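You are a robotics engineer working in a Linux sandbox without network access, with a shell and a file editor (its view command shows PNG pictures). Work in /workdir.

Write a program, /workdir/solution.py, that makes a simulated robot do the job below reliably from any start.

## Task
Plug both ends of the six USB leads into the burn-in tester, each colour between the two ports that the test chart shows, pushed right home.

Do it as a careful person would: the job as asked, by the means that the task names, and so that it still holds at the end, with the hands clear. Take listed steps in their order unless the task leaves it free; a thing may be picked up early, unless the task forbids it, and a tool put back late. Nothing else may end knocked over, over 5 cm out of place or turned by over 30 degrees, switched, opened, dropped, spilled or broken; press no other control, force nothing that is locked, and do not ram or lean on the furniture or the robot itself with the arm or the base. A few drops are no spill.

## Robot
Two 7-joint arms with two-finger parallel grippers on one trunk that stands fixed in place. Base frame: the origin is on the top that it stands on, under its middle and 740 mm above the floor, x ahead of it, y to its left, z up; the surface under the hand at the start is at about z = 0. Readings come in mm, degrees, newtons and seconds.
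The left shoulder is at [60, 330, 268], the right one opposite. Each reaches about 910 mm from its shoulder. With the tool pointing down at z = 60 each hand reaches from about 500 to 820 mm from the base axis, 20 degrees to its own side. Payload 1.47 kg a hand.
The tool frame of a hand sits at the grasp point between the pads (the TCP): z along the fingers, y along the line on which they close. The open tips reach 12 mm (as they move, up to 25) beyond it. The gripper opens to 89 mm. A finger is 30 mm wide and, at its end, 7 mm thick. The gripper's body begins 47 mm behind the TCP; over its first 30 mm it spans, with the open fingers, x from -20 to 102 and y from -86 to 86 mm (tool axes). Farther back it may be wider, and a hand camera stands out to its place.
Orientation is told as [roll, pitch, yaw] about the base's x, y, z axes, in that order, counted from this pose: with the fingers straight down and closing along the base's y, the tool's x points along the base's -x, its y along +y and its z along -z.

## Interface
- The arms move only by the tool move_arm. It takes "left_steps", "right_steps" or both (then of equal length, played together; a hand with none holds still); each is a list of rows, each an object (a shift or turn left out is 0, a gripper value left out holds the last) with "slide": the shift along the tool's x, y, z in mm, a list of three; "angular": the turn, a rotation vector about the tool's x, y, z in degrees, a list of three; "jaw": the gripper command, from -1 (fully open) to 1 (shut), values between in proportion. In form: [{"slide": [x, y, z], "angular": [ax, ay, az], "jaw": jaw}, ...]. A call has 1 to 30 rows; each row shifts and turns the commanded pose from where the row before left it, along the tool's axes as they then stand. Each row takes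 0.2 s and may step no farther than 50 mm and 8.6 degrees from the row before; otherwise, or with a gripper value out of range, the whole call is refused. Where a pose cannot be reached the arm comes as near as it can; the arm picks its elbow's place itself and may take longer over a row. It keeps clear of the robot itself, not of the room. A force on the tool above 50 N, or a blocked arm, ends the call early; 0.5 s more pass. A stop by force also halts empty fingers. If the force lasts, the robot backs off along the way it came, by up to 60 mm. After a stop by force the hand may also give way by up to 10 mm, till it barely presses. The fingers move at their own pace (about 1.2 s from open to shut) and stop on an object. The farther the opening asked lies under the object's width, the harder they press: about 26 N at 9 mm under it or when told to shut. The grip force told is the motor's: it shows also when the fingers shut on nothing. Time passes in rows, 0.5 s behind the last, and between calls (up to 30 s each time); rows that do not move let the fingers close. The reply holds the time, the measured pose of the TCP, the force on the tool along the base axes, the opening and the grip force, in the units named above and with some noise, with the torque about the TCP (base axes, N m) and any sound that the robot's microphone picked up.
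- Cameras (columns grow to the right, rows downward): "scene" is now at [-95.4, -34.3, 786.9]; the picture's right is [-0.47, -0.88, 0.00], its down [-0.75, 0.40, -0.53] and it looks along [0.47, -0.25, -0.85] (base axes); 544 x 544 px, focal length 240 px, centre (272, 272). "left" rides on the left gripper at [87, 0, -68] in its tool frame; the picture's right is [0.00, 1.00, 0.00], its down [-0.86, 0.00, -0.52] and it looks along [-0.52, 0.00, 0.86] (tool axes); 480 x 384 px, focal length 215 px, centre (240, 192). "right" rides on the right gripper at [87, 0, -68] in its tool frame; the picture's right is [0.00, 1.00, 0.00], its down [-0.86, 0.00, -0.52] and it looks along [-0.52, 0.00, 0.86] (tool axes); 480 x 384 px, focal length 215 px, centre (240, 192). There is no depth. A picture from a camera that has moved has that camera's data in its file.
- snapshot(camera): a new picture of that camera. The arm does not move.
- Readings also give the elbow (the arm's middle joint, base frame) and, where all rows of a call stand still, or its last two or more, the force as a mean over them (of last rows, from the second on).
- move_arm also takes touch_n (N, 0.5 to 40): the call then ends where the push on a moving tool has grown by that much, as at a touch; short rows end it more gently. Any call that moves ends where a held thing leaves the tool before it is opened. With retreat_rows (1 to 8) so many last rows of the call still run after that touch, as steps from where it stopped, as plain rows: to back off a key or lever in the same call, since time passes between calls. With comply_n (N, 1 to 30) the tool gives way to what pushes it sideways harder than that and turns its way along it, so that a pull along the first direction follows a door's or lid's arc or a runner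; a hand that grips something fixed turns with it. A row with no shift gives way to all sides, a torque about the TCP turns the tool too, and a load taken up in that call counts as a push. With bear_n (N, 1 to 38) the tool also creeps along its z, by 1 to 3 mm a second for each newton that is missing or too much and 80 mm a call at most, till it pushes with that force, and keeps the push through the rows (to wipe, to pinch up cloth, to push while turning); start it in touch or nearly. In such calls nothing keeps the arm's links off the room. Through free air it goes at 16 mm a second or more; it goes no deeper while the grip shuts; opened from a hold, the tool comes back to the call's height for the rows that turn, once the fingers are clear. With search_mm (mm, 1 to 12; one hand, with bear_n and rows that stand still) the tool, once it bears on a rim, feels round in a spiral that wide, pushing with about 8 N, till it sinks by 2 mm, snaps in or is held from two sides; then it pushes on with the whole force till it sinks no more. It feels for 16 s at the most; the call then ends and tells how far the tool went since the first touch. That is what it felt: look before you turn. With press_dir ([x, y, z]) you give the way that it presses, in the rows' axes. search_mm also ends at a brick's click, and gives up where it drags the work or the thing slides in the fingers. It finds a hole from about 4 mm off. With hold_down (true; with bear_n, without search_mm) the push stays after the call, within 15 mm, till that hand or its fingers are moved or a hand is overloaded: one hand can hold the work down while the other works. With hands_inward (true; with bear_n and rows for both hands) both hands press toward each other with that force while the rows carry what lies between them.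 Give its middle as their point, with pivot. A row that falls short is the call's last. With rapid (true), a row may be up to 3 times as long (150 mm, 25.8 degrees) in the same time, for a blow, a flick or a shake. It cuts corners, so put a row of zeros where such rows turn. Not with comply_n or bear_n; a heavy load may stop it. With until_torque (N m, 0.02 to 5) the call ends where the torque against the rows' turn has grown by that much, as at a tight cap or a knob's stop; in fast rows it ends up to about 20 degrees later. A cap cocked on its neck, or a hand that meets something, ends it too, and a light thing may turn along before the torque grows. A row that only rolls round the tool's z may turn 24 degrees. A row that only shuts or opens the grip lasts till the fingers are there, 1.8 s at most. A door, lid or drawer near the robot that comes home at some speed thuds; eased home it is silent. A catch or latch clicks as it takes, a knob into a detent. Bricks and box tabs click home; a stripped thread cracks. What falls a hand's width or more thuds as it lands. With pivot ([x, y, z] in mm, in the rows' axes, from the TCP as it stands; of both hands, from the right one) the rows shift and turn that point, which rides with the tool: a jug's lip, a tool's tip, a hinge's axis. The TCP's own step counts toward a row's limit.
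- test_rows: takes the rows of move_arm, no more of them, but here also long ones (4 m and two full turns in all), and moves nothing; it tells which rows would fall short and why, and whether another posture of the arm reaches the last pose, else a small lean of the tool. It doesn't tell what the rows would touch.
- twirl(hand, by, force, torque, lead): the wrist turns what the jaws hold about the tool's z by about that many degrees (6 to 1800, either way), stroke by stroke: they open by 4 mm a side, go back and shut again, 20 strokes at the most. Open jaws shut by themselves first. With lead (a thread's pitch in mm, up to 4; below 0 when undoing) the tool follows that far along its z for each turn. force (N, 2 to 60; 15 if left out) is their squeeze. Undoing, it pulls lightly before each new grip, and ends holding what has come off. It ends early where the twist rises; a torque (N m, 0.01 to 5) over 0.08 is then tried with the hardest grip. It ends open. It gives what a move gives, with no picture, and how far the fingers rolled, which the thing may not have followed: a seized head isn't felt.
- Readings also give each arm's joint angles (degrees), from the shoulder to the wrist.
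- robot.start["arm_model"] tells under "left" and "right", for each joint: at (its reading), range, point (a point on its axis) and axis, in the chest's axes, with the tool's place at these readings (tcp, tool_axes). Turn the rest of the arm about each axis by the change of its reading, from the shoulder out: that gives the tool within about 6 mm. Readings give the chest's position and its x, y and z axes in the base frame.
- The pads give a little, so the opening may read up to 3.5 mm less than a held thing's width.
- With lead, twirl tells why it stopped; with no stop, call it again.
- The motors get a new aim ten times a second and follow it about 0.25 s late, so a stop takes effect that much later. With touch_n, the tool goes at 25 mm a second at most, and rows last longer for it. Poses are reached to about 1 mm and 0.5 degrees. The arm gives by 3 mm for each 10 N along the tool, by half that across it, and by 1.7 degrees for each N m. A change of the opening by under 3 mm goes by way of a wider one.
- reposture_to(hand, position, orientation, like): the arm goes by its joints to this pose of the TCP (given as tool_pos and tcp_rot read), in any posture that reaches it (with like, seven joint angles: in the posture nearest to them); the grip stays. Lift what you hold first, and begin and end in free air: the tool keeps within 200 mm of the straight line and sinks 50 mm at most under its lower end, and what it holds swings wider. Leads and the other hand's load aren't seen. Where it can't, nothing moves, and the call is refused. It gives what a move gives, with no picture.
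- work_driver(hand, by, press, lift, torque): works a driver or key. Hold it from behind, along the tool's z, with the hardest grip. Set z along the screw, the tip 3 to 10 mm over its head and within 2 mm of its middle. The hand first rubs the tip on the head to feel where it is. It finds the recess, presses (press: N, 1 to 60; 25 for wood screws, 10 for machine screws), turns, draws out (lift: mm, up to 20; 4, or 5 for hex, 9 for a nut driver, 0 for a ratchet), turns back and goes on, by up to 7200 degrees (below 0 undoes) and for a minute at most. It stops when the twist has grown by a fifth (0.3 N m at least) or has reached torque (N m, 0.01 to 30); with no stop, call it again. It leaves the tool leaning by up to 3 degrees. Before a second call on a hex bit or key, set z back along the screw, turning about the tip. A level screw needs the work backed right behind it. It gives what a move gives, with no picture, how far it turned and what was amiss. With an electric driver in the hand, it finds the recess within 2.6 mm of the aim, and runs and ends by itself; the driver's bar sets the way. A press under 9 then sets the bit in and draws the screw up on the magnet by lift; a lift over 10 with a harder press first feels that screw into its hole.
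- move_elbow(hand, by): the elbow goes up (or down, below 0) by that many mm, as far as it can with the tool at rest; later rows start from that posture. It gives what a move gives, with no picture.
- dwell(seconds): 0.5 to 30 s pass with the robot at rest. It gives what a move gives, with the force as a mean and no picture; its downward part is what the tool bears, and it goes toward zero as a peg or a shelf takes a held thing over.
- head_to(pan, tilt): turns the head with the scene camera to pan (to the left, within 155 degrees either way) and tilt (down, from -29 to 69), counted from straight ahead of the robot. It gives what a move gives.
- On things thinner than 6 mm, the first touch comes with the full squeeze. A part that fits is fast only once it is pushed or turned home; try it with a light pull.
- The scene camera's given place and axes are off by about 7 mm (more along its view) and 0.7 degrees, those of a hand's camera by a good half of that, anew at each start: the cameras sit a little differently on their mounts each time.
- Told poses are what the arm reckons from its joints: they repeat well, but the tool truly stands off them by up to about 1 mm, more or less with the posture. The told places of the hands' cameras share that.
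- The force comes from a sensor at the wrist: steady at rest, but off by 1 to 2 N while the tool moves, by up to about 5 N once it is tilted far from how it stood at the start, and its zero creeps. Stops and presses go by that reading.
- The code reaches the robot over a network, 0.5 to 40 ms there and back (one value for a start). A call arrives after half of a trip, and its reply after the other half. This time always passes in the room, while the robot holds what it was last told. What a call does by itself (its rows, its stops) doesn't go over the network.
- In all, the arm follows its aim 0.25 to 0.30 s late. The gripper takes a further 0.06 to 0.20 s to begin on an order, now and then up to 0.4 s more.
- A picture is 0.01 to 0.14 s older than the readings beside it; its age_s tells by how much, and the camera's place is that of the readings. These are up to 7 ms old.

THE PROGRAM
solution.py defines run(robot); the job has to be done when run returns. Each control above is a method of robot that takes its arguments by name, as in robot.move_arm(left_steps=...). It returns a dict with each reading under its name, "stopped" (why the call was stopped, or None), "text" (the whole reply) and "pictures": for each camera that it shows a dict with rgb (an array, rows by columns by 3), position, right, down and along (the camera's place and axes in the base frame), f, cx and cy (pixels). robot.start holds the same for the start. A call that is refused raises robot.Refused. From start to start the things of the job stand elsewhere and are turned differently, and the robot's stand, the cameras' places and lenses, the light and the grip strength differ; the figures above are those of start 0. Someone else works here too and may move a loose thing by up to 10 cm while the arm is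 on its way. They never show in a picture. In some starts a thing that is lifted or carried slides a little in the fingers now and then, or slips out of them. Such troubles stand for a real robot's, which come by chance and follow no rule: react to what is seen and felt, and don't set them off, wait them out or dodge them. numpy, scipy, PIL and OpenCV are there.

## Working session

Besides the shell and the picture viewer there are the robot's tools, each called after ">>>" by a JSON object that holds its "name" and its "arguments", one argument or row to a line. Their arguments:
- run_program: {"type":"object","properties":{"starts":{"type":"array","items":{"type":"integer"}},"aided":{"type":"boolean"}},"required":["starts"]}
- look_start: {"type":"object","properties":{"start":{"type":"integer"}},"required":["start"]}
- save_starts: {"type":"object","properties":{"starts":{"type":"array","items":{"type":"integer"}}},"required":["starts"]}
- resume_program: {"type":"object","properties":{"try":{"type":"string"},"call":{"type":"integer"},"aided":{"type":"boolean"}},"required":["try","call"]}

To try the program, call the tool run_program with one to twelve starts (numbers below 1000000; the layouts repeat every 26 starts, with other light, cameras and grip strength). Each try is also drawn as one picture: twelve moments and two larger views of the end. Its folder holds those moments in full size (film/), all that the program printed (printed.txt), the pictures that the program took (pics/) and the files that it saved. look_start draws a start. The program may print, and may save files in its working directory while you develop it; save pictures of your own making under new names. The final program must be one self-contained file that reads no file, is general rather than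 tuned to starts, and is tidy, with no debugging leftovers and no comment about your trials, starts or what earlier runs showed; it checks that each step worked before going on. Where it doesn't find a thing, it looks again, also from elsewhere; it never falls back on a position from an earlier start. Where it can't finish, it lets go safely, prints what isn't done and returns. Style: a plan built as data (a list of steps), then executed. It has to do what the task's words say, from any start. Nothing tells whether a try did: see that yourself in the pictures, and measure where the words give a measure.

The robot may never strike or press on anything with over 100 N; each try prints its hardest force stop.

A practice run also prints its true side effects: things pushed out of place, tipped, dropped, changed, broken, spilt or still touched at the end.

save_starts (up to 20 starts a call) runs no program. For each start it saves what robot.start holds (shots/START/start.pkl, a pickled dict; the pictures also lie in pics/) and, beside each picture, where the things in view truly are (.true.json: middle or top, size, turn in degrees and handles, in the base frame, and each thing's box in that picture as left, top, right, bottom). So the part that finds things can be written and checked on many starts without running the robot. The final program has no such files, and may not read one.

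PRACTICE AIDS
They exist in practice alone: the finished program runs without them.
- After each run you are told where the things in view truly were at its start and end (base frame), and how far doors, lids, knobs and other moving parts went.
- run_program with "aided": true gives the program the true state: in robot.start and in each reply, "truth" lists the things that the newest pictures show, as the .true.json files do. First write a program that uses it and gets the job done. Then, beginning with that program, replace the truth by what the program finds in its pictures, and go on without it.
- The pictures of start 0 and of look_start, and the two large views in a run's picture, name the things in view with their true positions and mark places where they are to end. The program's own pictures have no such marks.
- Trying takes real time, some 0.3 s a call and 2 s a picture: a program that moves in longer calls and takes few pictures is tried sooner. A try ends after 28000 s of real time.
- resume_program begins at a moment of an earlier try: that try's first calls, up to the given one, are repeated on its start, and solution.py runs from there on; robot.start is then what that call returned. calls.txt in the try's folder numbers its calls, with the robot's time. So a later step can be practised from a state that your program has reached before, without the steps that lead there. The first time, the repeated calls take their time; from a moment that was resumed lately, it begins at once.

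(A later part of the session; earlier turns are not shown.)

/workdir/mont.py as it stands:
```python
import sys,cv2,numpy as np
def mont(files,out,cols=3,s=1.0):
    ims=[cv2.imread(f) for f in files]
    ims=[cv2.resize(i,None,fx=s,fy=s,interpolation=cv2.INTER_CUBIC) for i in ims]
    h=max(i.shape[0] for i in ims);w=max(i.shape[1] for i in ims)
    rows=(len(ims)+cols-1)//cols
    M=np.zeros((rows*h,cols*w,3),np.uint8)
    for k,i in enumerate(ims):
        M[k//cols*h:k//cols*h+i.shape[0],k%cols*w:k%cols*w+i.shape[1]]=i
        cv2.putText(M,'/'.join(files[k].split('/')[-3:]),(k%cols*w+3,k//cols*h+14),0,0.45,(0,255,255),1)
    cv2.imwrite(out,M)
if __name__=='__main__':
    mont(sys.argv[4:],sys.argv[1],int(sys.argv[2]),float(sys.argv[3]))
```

View /workdir/tmp/a.png

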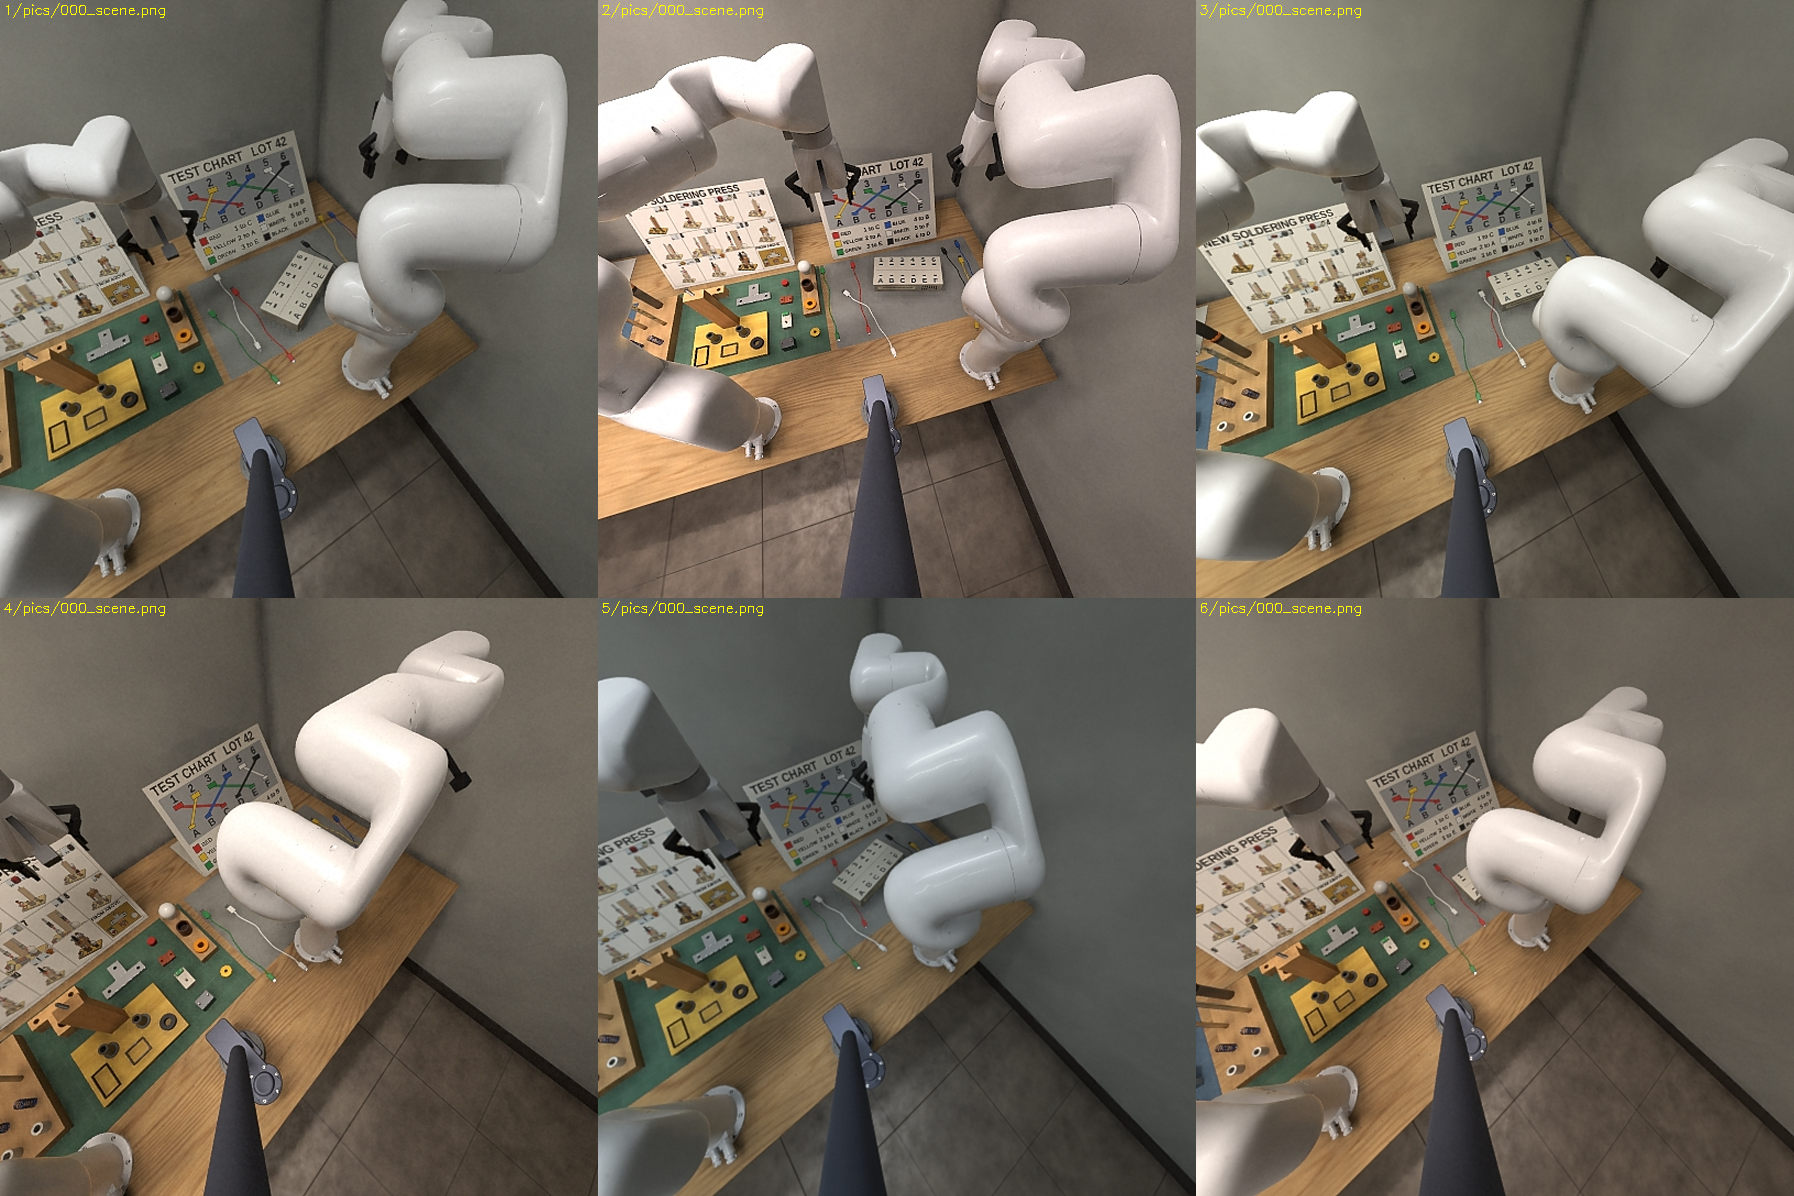

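View /workdir/tmp/b.png

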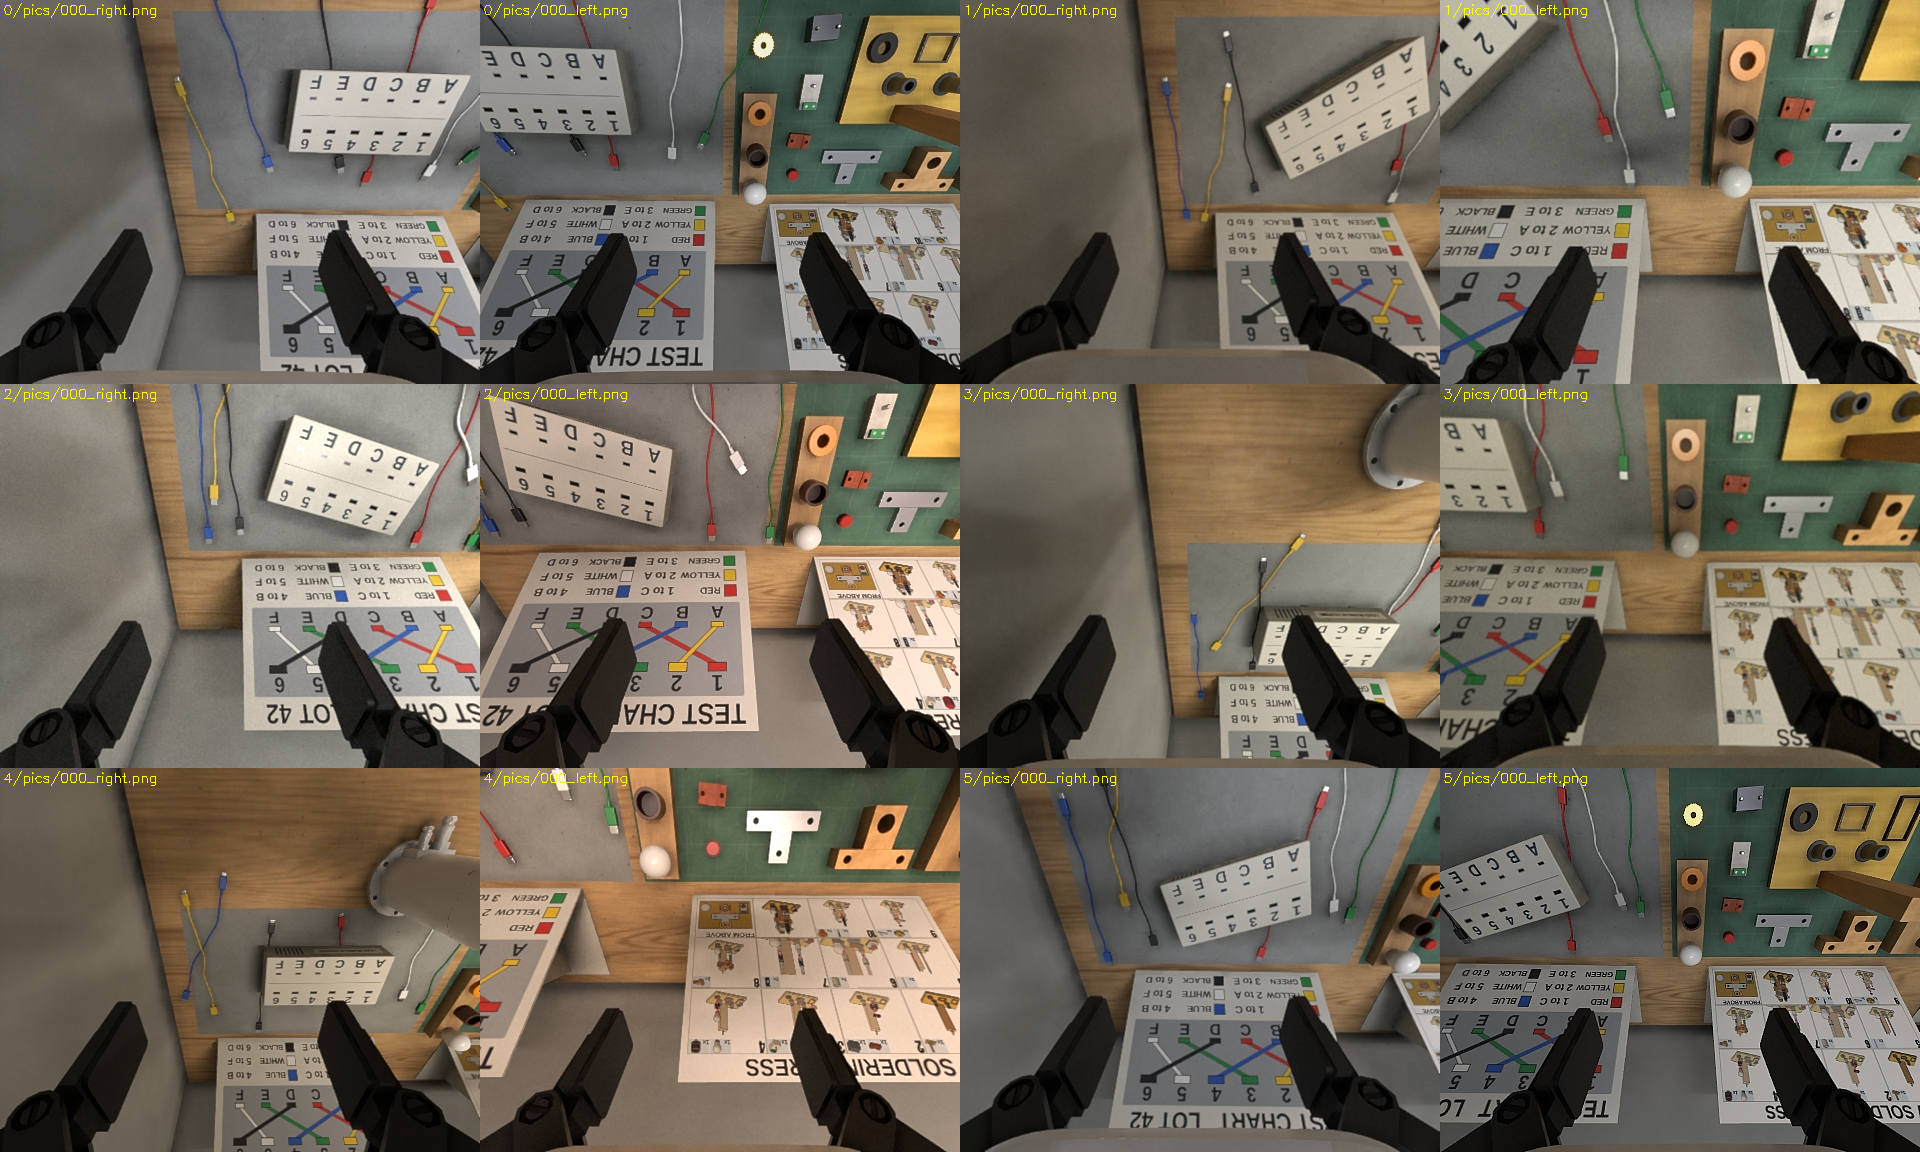

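```bash
cd /workdir; cat > truth.py <<'E'
import json,glob,pickle
def truth(s):
    d={}
    for f in glob.glob(f'shots/{s}/pics/*.true.json'):
        for t in json.load(open(f))['things']: d[t['name']]=t
    return d
E
python3 -c "
from truth import *
seen=set()
for s in range(26):
    d=truth(s)
    for n,t in d.items():
        if n not in seen and 'wide' not in n and 'slim' not in n and 'usb' not in n: print(s,t); seen.add(n)
for s in range(26):
    d=truth(s)
    if not d: continue
    st=pickle.load(open(f'shots/{s}/start.pkl','rb'))
    print('---',s,st['left_tool_pos'],st['left_tcp_rot'],st['right_tool_pos'],st['right_tcp_rot'],st['chest position'], st['arm_model']['right']['point'][0])
    for n in ['burn-in tester','test chart']:
        if n in d: print('  ',n,{k:v for k,v in d[n].items() if k not in('name','box')})
    for c in 'red yellow green blue white black'.split():
        print('  ',c,[(d[k]['centre'],d[k].get('yaw'),d[k].get('tilt')) if k in d else None for k in (c+' wide plug',c+' slim plug')])
"
```

```text
2 {'name': 'small round bulb', 'centre': [515.0, 149.0, 44.0], 'size': [45.0, 45.0, 73.0], 'yaw': -90.0, 'tilt': 0, 'foot_top_z': [7.0, 80.0], 'box': [313, 139, 341, 167]}
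2 {'name': 'plug-in lamp holder', 'centre': [445.0, 149.0, 39.0], 'size': [36.0, 36.0, 42.0], 'yaw': -90.0, 'tilt': 0, 'foot_top_z': [18.0, 60.0], 'box': [319, 95, 349, 123]}
8 {'name': 'test chart', 'centre': [567.0, -306.0, 133.0], 'size': [420.0, 193.0, 265.0], 'yaw': -88.0, 'tilt': 0, 'foot_top_z': [0.0, 265.0], 'box': [0, 159, 219, 340]}
15 {'name': 'burn-in tester', 'centre': [271.0, -329.0, 26.0], 'size': [240.0, 120.0, 50.0], 'yaw': -84.0, 'tilt': 1, 'foot_top_z': [0.0, 52.0], 'box': [0, 36, 154, 135]}
15 {'name': 'heat guard', 'centre': [275.0, -1.0, 24.0], 'size': [40.0, 40.0, 32.0], 'yaw': -90.0, 'tilt': 0, 'foot_top_z': [8.0, 40.0], 'box': [252, 79, 276, 106]}
15 {'name': 'lamp parts block', 'centre': [345.0, -1.0, 14.0], 'size': [54.0, 200.0, 28.0], 'yaw': -90.0, 'tilt': 0, 'foot_top_z': [0.0, 28.0], 'box': [246, 72, 281, 181]}
15 {'name': 'plug nest', 'centre': [330.0, 83.0, 6.0], 'size': [40.0, 26.0, 12.0], 'yaw': -95.0, 'tilt': 0, 'foot_top_z': [0.0, 12.0], 'box': [292, 114, 317, 131]}
--- 0 [385.3, -69.6, 339.6] [0.0, 0.0, -0.1] [352.6, -535.3, 326.2] [-0.1, -0.1, 0.0] [-0.0, -0.1, 268.1] [60.0, -330.0, 0.0]
   red [([476.0, -279.0, 4.0], -91.0, 90), ([194.0, -273.0, 4.0], -91.0, 90)]
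   yellow [([577.0, -555.0, 4.0], -74.0, 90), ([307.0, -633.0, 4.0], -74.0, 90)]
   green [([431.0, -99.0, 4.0], -116.0, 90), ([177.0, 23.0, 4.0], -116.0, 90)]
   blue [([443.0, -478.0, 4.0], -70.0, 90), None]
   white [([460.0, -161.0, 4.0], -99.0, 90), ([182.0, -117.0, 4.0], -99.0, 90)]
   black [([443.0, -339.0, 5.0], -71.0, 93), None]
--- 1 [462.2, -24.9, 256.4] [0.0, 0.0, 0.0] [363.4, -543.2, 345.9] [0.1, 0.0, -0.1] [-0.0, 0.2, 268.2] [60.0, -330.0, 0.0]
   red [([460.0, -132.0, 4.0], -81.0, 90), ([182.0, -174.0, 4.0], -81.0, 90)]
   yellow [([594.0, -532.0, 4.0], -100.0, 90), ([315.0, -492.0, 4.0], -94.0, 90)]
   green [([424.0, -41.0, 4.0], -76.0, 90), ([151.0, -109.0, 4.0], -76.0, 90)]
   blue [([587.0, -574.0, 4.0], -84.0, 90), ([306.0, -601.0, 4.0], -84.0, 90)]
   white [([539.0, -106.0, 4.0], -89.0, 90), ([257.0, -112.0, 4.0], -89.0, 90)]
   black [None, None]
--- 2 [462.8, 1.0, 345.2] [0.0, 0.0, 0.0] [450.2, -376.6, 354.1] [0.0, 0.0, 0.0] [-0.0, -0.0, 268.1] [60.0, -330.0, 0.0]
   red [([526.0, -16.0, 4.0], -89.0, 90), None]
   yellow [([441.0, -421.0, 4.0], -95.0, 90), None]
   green [([531.0, 98.0, 4.0], -87.0, 90), ([250.0, 83.0, 4.0], -87.0, 90)]
   blue [([519.0, -437.0, 4.0], -89.0, 90), None]
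   white [([406.0, 31.0, 4.0], -55.0, 88), ([152.0, -79.0, 4.0], -82.0, 90)]
   black [([499.0, -374.0, 4.0], -84.0, 90), None]
--- 3 [462.8, -5.4, 320.6] [-0.1, -0.1, -0.1] [152.9, -608.9, 268.2] [0.0, 0.0, 0.0] [-0.1, 0.1, 268.0] [60.0, -330.0, 0.0]
   red [([509.0, -271.0, 5.0], -105.0, 91), ([241.0, -194.0, 4.0], -98.0, 90)]
   yellow [([457.0, -574.0, 4.0], -117.0, 90), ([206.0, -447.0, 4.0], -117.0, 90)]
   green [([405.0, -100.0, 4.0], -95.0, 90), ([124.0, -76.0, 4.0], -95.0, 90)]
   blue [([653.0, -605.0, 4.0], -87.0, 90), ([371.0, -620.0, 4.0], -87.0, 90)]
   white [([443.0, -216.0, 4.0], -85.0, 88), ([162.0, -231.0, 4.0], -88.0, 90)]
   black [None, None]
--- 4 [462.8, -11.0, 338.0] [0.0, 0.0, 0.0] [66.0, -623.8, 330.8] [0.0, 0.0, -0.1] [0.0, 0.1, 267.9] [60.0, -330.0, 0.0]
   red [([408.0, -364.0, 4.0], -78.0, 90), ([133.0, -424.0, 4.0], -78.0, 90)]
   yellow [([369.0, -682.0, 4.0], -86.0, 90), ([89.0, -717.0, 4.0], -82.0, 90)]
   green [([363.0, -174.0, 4.0], -91.0, 90), ([81.0, -171.0, 4.0], -91.0, 90)]
   blue [([320.0, -746.0, 4.0], -108.0, 90), ([59.0, -647.0, 4.0], -100.0, 90)]
   white [([320.0, -235.0, 4.0], -87.0, 90), ([38.0, -250.0, 4.0], -87.0, 90)]
   black [None, None]
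--- 5 [390.8, -21.9, 365.3] [0.0, 0.0, 0.1] [376.3, -398.8, 347.4] [0.2, 0.1, 0.0] [0.1, 0.0, 268.1] [60.0, -330.0, 0.0]
   red [([527.0, -266.0, 4.0], -101.0, 90), ([251.0, -210.0, 4.0], -102.0, 90)]
   yellow [([413.0, -543.0, 4.0], -85.0, 90), None]
   green [([439.0, -102.0, 4.0], -88.0, 90), ([158.0, -114.0, 4.0], -88.0, 90)]
   blue [([540.0, -604.0, 4.0], -88.0, 90), ([258.0, -612.0, 4.0], -88.0, 90)]
   white [([425.0, -139.0, 4.0], -76.0, 90), ([151.0, -206.0, 4.0], -76.0, 90)]
   black [([499.0, -497.0, 4.0], -81.0, 90), None]
--- 6 [389.7, -37.9, 315.6] [0.0, 0.0, 0.0] [152.8, -608.9, 261.0] [0.0, 0.0, 0.1] [-0.2, -0.1, 267.8] [60.0, -330.0, 0.0]
   red [([450.0, -248.0, 4.0], -93.0, 90), ([168.0, -234.0, 4.0], -93.0, 90)]
   yellow [([407.0, -579.0, 4.0], -95.0, 90), ([126.0, -556.0, 4.0], -95.0, 90)]
   green [([350.0, -153.0, 4.0], -98.0, 90), ([71.0, -115.0, 4.0], -98.0, 90)]
   blue [([375.0, -675.0, 4.0], -84.0, 90), ([94.0, -703.0, 4.0], -84.0, 90)]
   white [([540.0, -171.0, 4.0], -86.0, 90), ([259.0, -189.0, 4.0], -87.0, 90)]
   black [None, None]
--- 7 [463.1, -12.3, 343.9] [0.0, 0.0, 0.1] [366.9, -414.0, 365.9] [-0.1, 0.0, 0.2] [-0.1, 0.1, 268.0] [60.0, -330.0, 0.0]
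   red [([467.0, -5.0, 4.0], -88.0, 90), ([186.0, -27.0, 4.0], -88.0, 90)]
   yellow [([476.0, -407.0, 4.0], -100.0, 90), ([200.0, -364.0, 4.0], -90.0, 90)]
   green [([392.0, 65.0, 4.0], -73.0, 90), ([122.0, -16.0, 4.0], -73.0, 90)]
   blue [([591.0, -463.0, 4.0], -88.0, 90), ([310.0, -472.0, 4.0], -88.0, 90)]
   white [([506.0, -57.0, 4.0], -97.0, 90), ([237.0, 19.0, 6.0], -109.0, 94)]
   black [None, None]
--- 8 [389.2, -40.8, 337.5] [0.0, 0.0, 0.0] [549.6, -330.4, 337.2] [0.0, 0.0, 0.0] [-0.0, 0.1, 268.2] [60.0, -330.0, 0.0]
   test chart {'centre': [567.0, -306.0, 133.0], 'size': [420.0, 193.0, 265.0], 'yaw': -88.0, 'tilt': 0, 'foot_top_z': [0.0, 265.0]}
   red [([379.0, -128.0, 4.0], -92.0, 90), ([97.0, -119.0, 4.0], -92.0, 90)]
   yellow [([370.0, -529.0, 5.0], -74.0, 87), None]
   green [([430.0, -30.0, 4.0], -91.0, 90), ([148.0, -27.0, 4.0], -91.0, 90)]
   blue [([520.0, -556.0, 4.0], -91.0, 90), None]
   white [([522.0, -51.0, 4.0], -82.0, 90), ([243.0, -92.0, 4.0], -82.0, 90)]
   black [([382.0, -365.0, 5.0], -82.0, 91), None]
--- 9 [319.4, 29.1, 365.5] [0.0, 0.0, -0.1] [380.2, -313.3, 315.6] [0.0, 0.0, 0.0] [-0.1, -0.0, 267.9] [60.0, -330.0, 0.0]
   red [([442.0, -80.0, 4.0], -80.0, 90), ([165.0, -131.0, 4.0], -80.0, 90)]
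   yellow [([408.0, -347.0, 4.0], -69.0, 90), None]
   green [([431.0, 103.0, 4.0], -75.0, 90), ([159.0, 29.0, 4.0], -75.0, 90)]
   blue [([451.0, -424.0, 4.0], -93.0, 90), None]
   white [([604.0, 37.0, 4.0], -82.0, 90), ([325.0, -3.0, 4.0], -82.0, 90)]
   black [([443.0, -248.0, 4.0], -73.0, 90), ([174.0, -329.0, 4.0], -74.0, 90)]
--- 10 [545.3, 31.2, 302.4] [0.0, 0.0, 0.0] [445.2, -363.9, 297.3] [0.0, 0.0, -0.2] [0.0, 0.2, 268.0] [60.0, -330.0, 0.0]
   red [([468.0, -19.0, 4.0], -88.0, 90), ([189.0, 4.0, 4.0], -101.0, 90)]
   yellow [([442.0, -397.0, 4.0], -94.0, 90), None]
   green [([492.0, 79.0, 4.0], -84.0, 90), ([211.0, 51.0, 4.0], -84.0, 90)]
   blue [([525.0, -435.0, 4.0], -90.0, 90), None]
   white [([535.0, 1.0, 4.0], -90.0, 90), ([258.0, -35.0, 4.0], -71.0, 88)]
   black [([584.0, -394.0, 4.0], -96.0, 90), ([304.0, -365.0, 4.0], -96.0, 90)]
--- 11 [318.5, -32.7, 364.7] [0.1, 0.0, 0.0] [403.8, -439.4, 272.1] [0.0, 0.0, 0.0] [-0.0, 0.2, 267.8] [60.0, -330.0, 0.0]
   red [([527.0, -83.0, 4.0], -90.0, 90), ([245.0, -83.0, 4.0], -89.0, 90)]
   yellow [([580.0, -478.0, 4.0], -90.0, 90), ([298.0, -478.0, 4.0], -90.0, 90)]
   green [([541.0, 34.0, 4.0], -90.0, 90), ([259.0, 33.0, 4.0], -90.0, 90)]
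   blue [([485.0, -509.0, 4.0], -92.0, 90), None]
   white [([359.0, -18.0, 4.0], -30.0, 88), ([133.0, -150.0, 4.0], -90.0, 90)]
   black [([531.0, -405.0, 4.0], -84.0, 90), None]
--- 12 [530.3, 23.6, 300.9] [0.1, -0.1, 0.0] [365.5, -410.3, 324.6] [0.1, -0.1, 0.0] [0.1, 0.0, 268.0] [60.0, -330.0, 0.0]
   red [([464.0, -39.0, 4.0], -83.0, 90), ([188.0, -93.0, 4.0], -73.0, 90)]
   yellow [([455.0, -425.0, 4.0], -92.0, 90), ([197.0, -329.0, 4.0], -110.0, 90)]
   green [([496.0, 70.0, 4.0], -90.0, 90), ([215.0, 73.0, 4.0], -90.0, 90)]
   blue [([464.0, -382.0, 4.0], -102.0, 90), None]
   white [([529.0, -6.0, 4.0], -94.0, 90), ([248.0, 15.0, 4.0], -94.0, 90)]
   black [([522.0, -312.0, 4.0], -74.0, 90), None]
--- 13 [388.8, -43.2, 278.1] [0.0, 0.2, 0.0] [433.7, -329.8, 279.4] [0.0, 0.0, 0.0] [-0.1, -0.0, 268.0] [60.0, -330.0, 0.0]
   red [([454.0, -203.0, 4.0], -78.0, 90), None]
   yellow [([427.0, -504.0, 4.0], -94.0, 90), None]
   green [([410.0, -41.0, 4.0], -101.0, 90), ([133.0, 11.0, 4.0], -101.0, 90)]
   blue [([577.0, -548.0, 4.0], -86.0, 90), ([296.0, -570.0, 4.0], -86.0, 90)]
   white [([518.0, -13.0, 4.0], -70.0, 90), ([252.0, -109.0, 4.0], -70.0, 90)]
   black [([453.0, -456.0, 4.0], -81.0, 90), None]
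--- 14 [454.8, -82.5, 299.2] [0.0, 0.0, 0.0] [549.7, -330.0, 299.5] [0.0, 0.0, 0.0] [0.0, 0.0, 268.0] [60.0, -330.0, 0.0]
   test chart {'centre': [618.0, -366.0, 133.0], 'size': [420.0, 193.0, 265.0], 'yaw': -90.0, 'tilt': 0, 'foot_top_z': [0.0, 265.0]}
   red [([477.0, -255.0, 5.0], -91.0, 91), ([195.0, -247.0, 4.0], -92.0, 90)]
   yellow [([482.0, -543.0, 4.0], -90.0, 90), None]
   green [([539.0, -73.0, 4.0], -91.0, 90), ([257.0, -70.0, 4.0], -91.0, 90)]
   blue [([369.0, -613.0, 4.0], -86.0, 90), None]
   white [([539.0, -116.0, 4.0], -88.0, 90), ([257.0, -126.0, 4.0], -88.0, 90)]
   black [([471.0, -447.0, 4.0], -105.0, 90), ([198.0, -376.0, 4.0], -105.0, 90)]
--- 15 [318.7, -35.0, 366.0] [0.0, -0.1, 0.0] [549.5, -330.8, 215.8] [0.0, 0.0, -0.2] [-0.1, -0.1, 268.0] [60.0, -330.0, 0.0]
   burn-in tester {'centre': [271.0, -329.0, 26.0], 'size': [240.0, 120.0, 50.0], 'yaw': -84.0, 'tilt': 1, 'foot_top_z': [0.0, 52.0]}
   test chart {'centre': [569.0, -349.0, 133.0], 'size': [420.0, 193.0, 265.0], 'yaw': -89.0, 'tilt': 0, 'foot_top_z': [0.0, 265.0]}
   red [([384.0, -342.0, 4.0], -110.0, 90), None]
   yellow [([284.0, -541.0, 5.0], -75.0, 87), None]
   green [([356.0, -90.0, 4.0], -105.0, 90), None]
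   blue [None, None]
   white [([388.0, -253.0, 4.0], -105.0, 90), None]
   black [([348.0, -505.0, 4.0], -109.0, 90), None]
--- 16 [388.7, -50.0, 310.5] [-0.1, -0.1, 0.1] [287.9, -440.2, 314.4] [0.0, 0.1, 0.0] [0.1, 0.0, 268.1] [60.0, -330.0, 0.0]
   red [([436.0, -111.0, 4.0], -83.0, 90), ([156.0, -144.0, 4.0], -83.0, 90)]
   yellow [([443.0, -535.0, 4.0], -97.0, 90), ([163.0, -499.0, 4.0], -97.0, 90)]
   green [([579.0, 36.0, 4.0], -69.0, 91), ([309.0, -43.0, 4.0], -74.0, 90)]
   blue [([561.0, -575.0, 4.0], -96.0, 90), ([281.0, -544.0, 4.0], -96.0, 90)]
   white [([497.0, -59.0, 4.0], -85.0, 90), ([216.0, -82.0, 4.0], -85.0, 90)]
   black [None, None]
--- 18 [389.6, -37.1, 329.2] [0.0, 0.0, 0.0] [550.1, -331.2, 329.4] [0.2, -0.1, -0.3] [-0.1, 0.2, 268.2] [60.0, -330.0, 0.0]
   red [([391.0, -139.0, 4.0], -74.0, 90), ([120.0, -219.0, 4.0], -74.0, 90)]
   yellow [([381.0, -486.0, 4.0], -108.0, 90), None]
   green [([398.0, -56.0, 4.0], -109.0, 90), ([132.0, 35.0, 4.0], -109.0, 90)]
   blue [([407.0, -598.0, 4.0], -102.0, 90), None]
   white [([386.0, -93.0, 4.0], -88.0, 90), ([104.0, -102.0, 4.0], -88.0, 90)]
   black [([470.0, -382.0, 4.0], -94.0, 90), ([189.0, -364.0, 4.0], -94.0, 90)]
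--- 19 [462.0, -28.9, 285.0] [0.0, 0.0, 0.0] [66.6, -623.7, 289.8] [0.0, 0.0, 0.1] [0.1, 0.1, 267.9] [60.0, -330.0, 0.0]
   red [([461.0, -333.0, 5.0], -90.0, 93), ([180.0, -332.0, 4.0], -90.0, 90)]
   yellow [([532.0, -606.0, 4.0], -87.0, 90), ([250.0, -621.0, 4.0], -87.0, 90)]
   green [([414.0, -207.0, 5.0], -90.0, 87), None]
   blue [([423.0, -579.0, 4.0], -84.0, 90), ([142.0, -606.0, 4.0], -84.0, 90)]
   white [([447.0, -162.0, 4.0], -65.0, 90), ([192.0, -282.0, 4.0], -65.0, 90)]
   black [([488.0, -446.0, 4.0], -89.0, 90), None]
--- 20 [386.4, -65.1, 330.4] [0.0, 0.0, 0.1] [66.2, -623.7, 272.9] [0.0, -0.1, -0.1] [0.1, 0.1, 268.0] [60.0, -330.0, 0.0]
   red [([477.0, -432.0, 4.0], -107.0, 90), ([208.0, -350.0, 4.0], -107.0, 90)]
   yellow [([431.0, -698.0, 4.0], -134.0, 90), ([184.0, -570.0, 4.0], -106.0, 90)]
   green [([493.0, -189.0, 4.0], -97.0, 90), ([210.0, -187.0, 4.0], -98.0, 90)]
   blue [([418.0, -749.0, 4.0], -100.0, 90), ([140.0, -702.0, 4.0], -100.0, 90)]
   white [([467.0, -246.0, 4.0], -107.0, 90), ([211.0, -131.0, 4.0], -113.0, 90)]
   black [None, None]
--- 21 [389.8, -36.3, 284.2] [0.0, 0.0, 0.0] [369.9, -478.0, 365.3] [0.0, 0.0, 0.1] [-0.0, -0.0, 268.0] [60.0, -330.0, 0.0]
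   red [([426.0, -60.0, 5.0], -73.0, 87), ([161.0, -152.0, 4.0], -71.0, 90)]
   yellow [([462.0, -485.0, 4.0], -92.0, 90), None]
   green [([502.0, -38.0, 4.0], -69.0, 90), ([245.0, -152.0, 4.0], -66.0, 90)]
   blue [([603.0, -596.0, 4.0], -94.0, 90), ([322.0, -576.0, 4.0], -94.0, 90)]
   white [([572.0, -98.0, 4.0], -96.0, 90), ([292.0, -67.0, 4.0], -96.0, 90)]
   black [([395.0, -471.0, 4.0], -96.0, 90), None]
--- 22 [462.2, -15.0, 301.5] [0.0, 0.0, 0.0] [66.9, -623.5, 361.5] [0.1, 0.0, 0.2] [-0.1, 0.1, 267.9] [60.0, -330.0, 0.0]
   red [([392.0, -207.0, 4.0], -83.0, 90), ([113.0, -243.0, 4.0], -83.0, 90)]
   yellow [([399.0, -605.0, 4.0], -114.0, 90), ([142.0, -489.0, 4.0], -114.0, 90)]
   green [([474.0, -137.0, 4.0], -99.0, 90), ([195.0, -92.0, 4.0], -99.0, 90)]
   blue [([450.0, -701.0, 4.0], -94.0, 90), ([168.0, -681.0, 4.0], -94.0, 90)]
   white [([525.0, -210.0, 4.0], -100.0, 90), ([248.0, -159.0, 4.0], -100.0, 90)]
   black [None, None]
--- 23 [318.7, -34.6, 365.4] [0.0, 0.0, 0.1] [435.5, -488.4, 342.7] [0.0, 0.0, 0.0] [-0.1, 0.0, 268.0] [60.0, -330.0, 0.0]
   red [([490.0, -118.0, 4.0], -80.0, 90), ([212.0, -166.0, 4.0], -80.0, 90)]
   yellow [([433.0, -511.0, 4.0], -93.0, 90), ([183.0, -398.0, 4.0], -117.0, 90)]
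   green [([582.0, 6.0, 4.0], -88.0, 90), ([300.0, -3.0, 4.0], -88.0, 90)]
   blue [([529.0, -529.0, 4.0], -90.0, 90), None]
   white [([504.0, -61.0, 4.0], -92.0, 90), ([222.0, -51.0, 4.0], -92.0, 90)]
   black [([434.0, -451.0, 4.0], -100.0, 90), None]
--- 24 [319.7, 26.0, 365.5] [0.0, 0.0, 0.1] [370.1, -384.7, 313.7] [0.0, 0.0, 0.0] [0.0, 0.1, 268.0] [60.0, -330.0, 0.0]
   red [([385.0, -15.0, 4.0], -108.0, 90), ([117.0, 72.0, 4.0], -108.0, 90)]
   yellow [([482.0, -353.0, 4.0], -89.0, 90), ([201.0, -364.0, 4.0], -90.0, 90)]
   green [([461.0, 115.0, 4.0], -88.0, 90), ([180.0, 105.0, 4.0], -88.0, 90)]
   blue [([503.0, -431.0, 4.0], -92.0, 90), ([222.0, -419.0, 4.0], -92.0, 90)]
   white [([572.0, 92.0, 4.0], -89.0, 90), ([290.0, 85.0, 4.0], -89.0, 90)]
   black [None, None]
--- 25 [462.7, -6.4, 297.4] [0.0, 0.0, 0.0] [433.2, -330.0, 296.3] [0.0, 0.2, -0.1] [0.0, -0.1, 268.0] [60.0, -330.0, 0.0]
   test chart {'centre': [558.0, -387.0, 133.0], 'size': [420.0, 193.0, 265.0], 'yaw': -90.0, 'tilt': 0, 'foot_top_z': [0.0, 265.0]}
   red [([399.0, -181.0, 4.0], -84.0, 90), None]
   yellow [([305.0, -582.0, 4.0], -91.0, 90), None]
   green [([303.0, -72.0, 4.0], -70.0, 90), ([39.0, -167.0, 4.0], -73.0, 90)]
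   blue [([395.0, -587.0, 4.0], -88.0, 90), None]
   white [([374.0, -126.0, 4.0], -90.0, 90), ([95.0, -100.0, 4.0], -93.0, 90)]
   black [([350.0, -509.0, 4.0], -100.0, 90), None]
```

>>> {"name": "look_start", "arguments": {
  "start": 2
}}

```text
time_s: 0.0
left_tool_pos: [462.8, 1.0, 345.2]
left_tcp_rot: [0.0, 0.0, 0.0]
left_wrist_force: [0.0, 0.0, 0.0]
left_moment: [0.0, 0.0, 0.0]
left_width: 88.7
left_gripper_force: 0.2
left_joint angles: [26.7, 8.7, 14.0, 87.4, -2.1, 84.1, -139.3]
left_elbow: [139.1, 275.8, 550.0]
right_tool_pos: [450.2, -376.6, 354.1]
right_tcp_rot: [0.0, 0.0, 0.0]
right_wrist_force: [0.0, 0.0, 0.0]
right_moment: [0.0, 0.0, 0.0]
right_width: 88.7
right_gripper_force: 0.0
right_joint angles: [-62.0, -24.6, 43.5, 112.5, 16.6, 86.1, 157.5]
right_elbow: [51.1, -235.9, 550.1]
chest position: [-0.0, -0.0, 268.1]
chest axes: [[1.0, 0.0, 0.0], [0.0, 1.0, 0.0], [0.0, 0.0, 1.0]]
head pan, tilt: [-15.1, 60.3]
pictures: runs/003_start2/pics/000_scene.png, runs/003_start2/pics/000_right.png, runs/003_start2/pics/000_left.png
```

```bash
cd /workdir; python3 mont.py tmp/a.png 2 1.9 runs/003_start2/pics/000_{scene,right}.png
python3 mont.py tmp/b.png 4 1 shots/{6,7,8,9,10,11,12,13,14,15,16,18}/pics/000_right.png
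```

```text
(no output)
```

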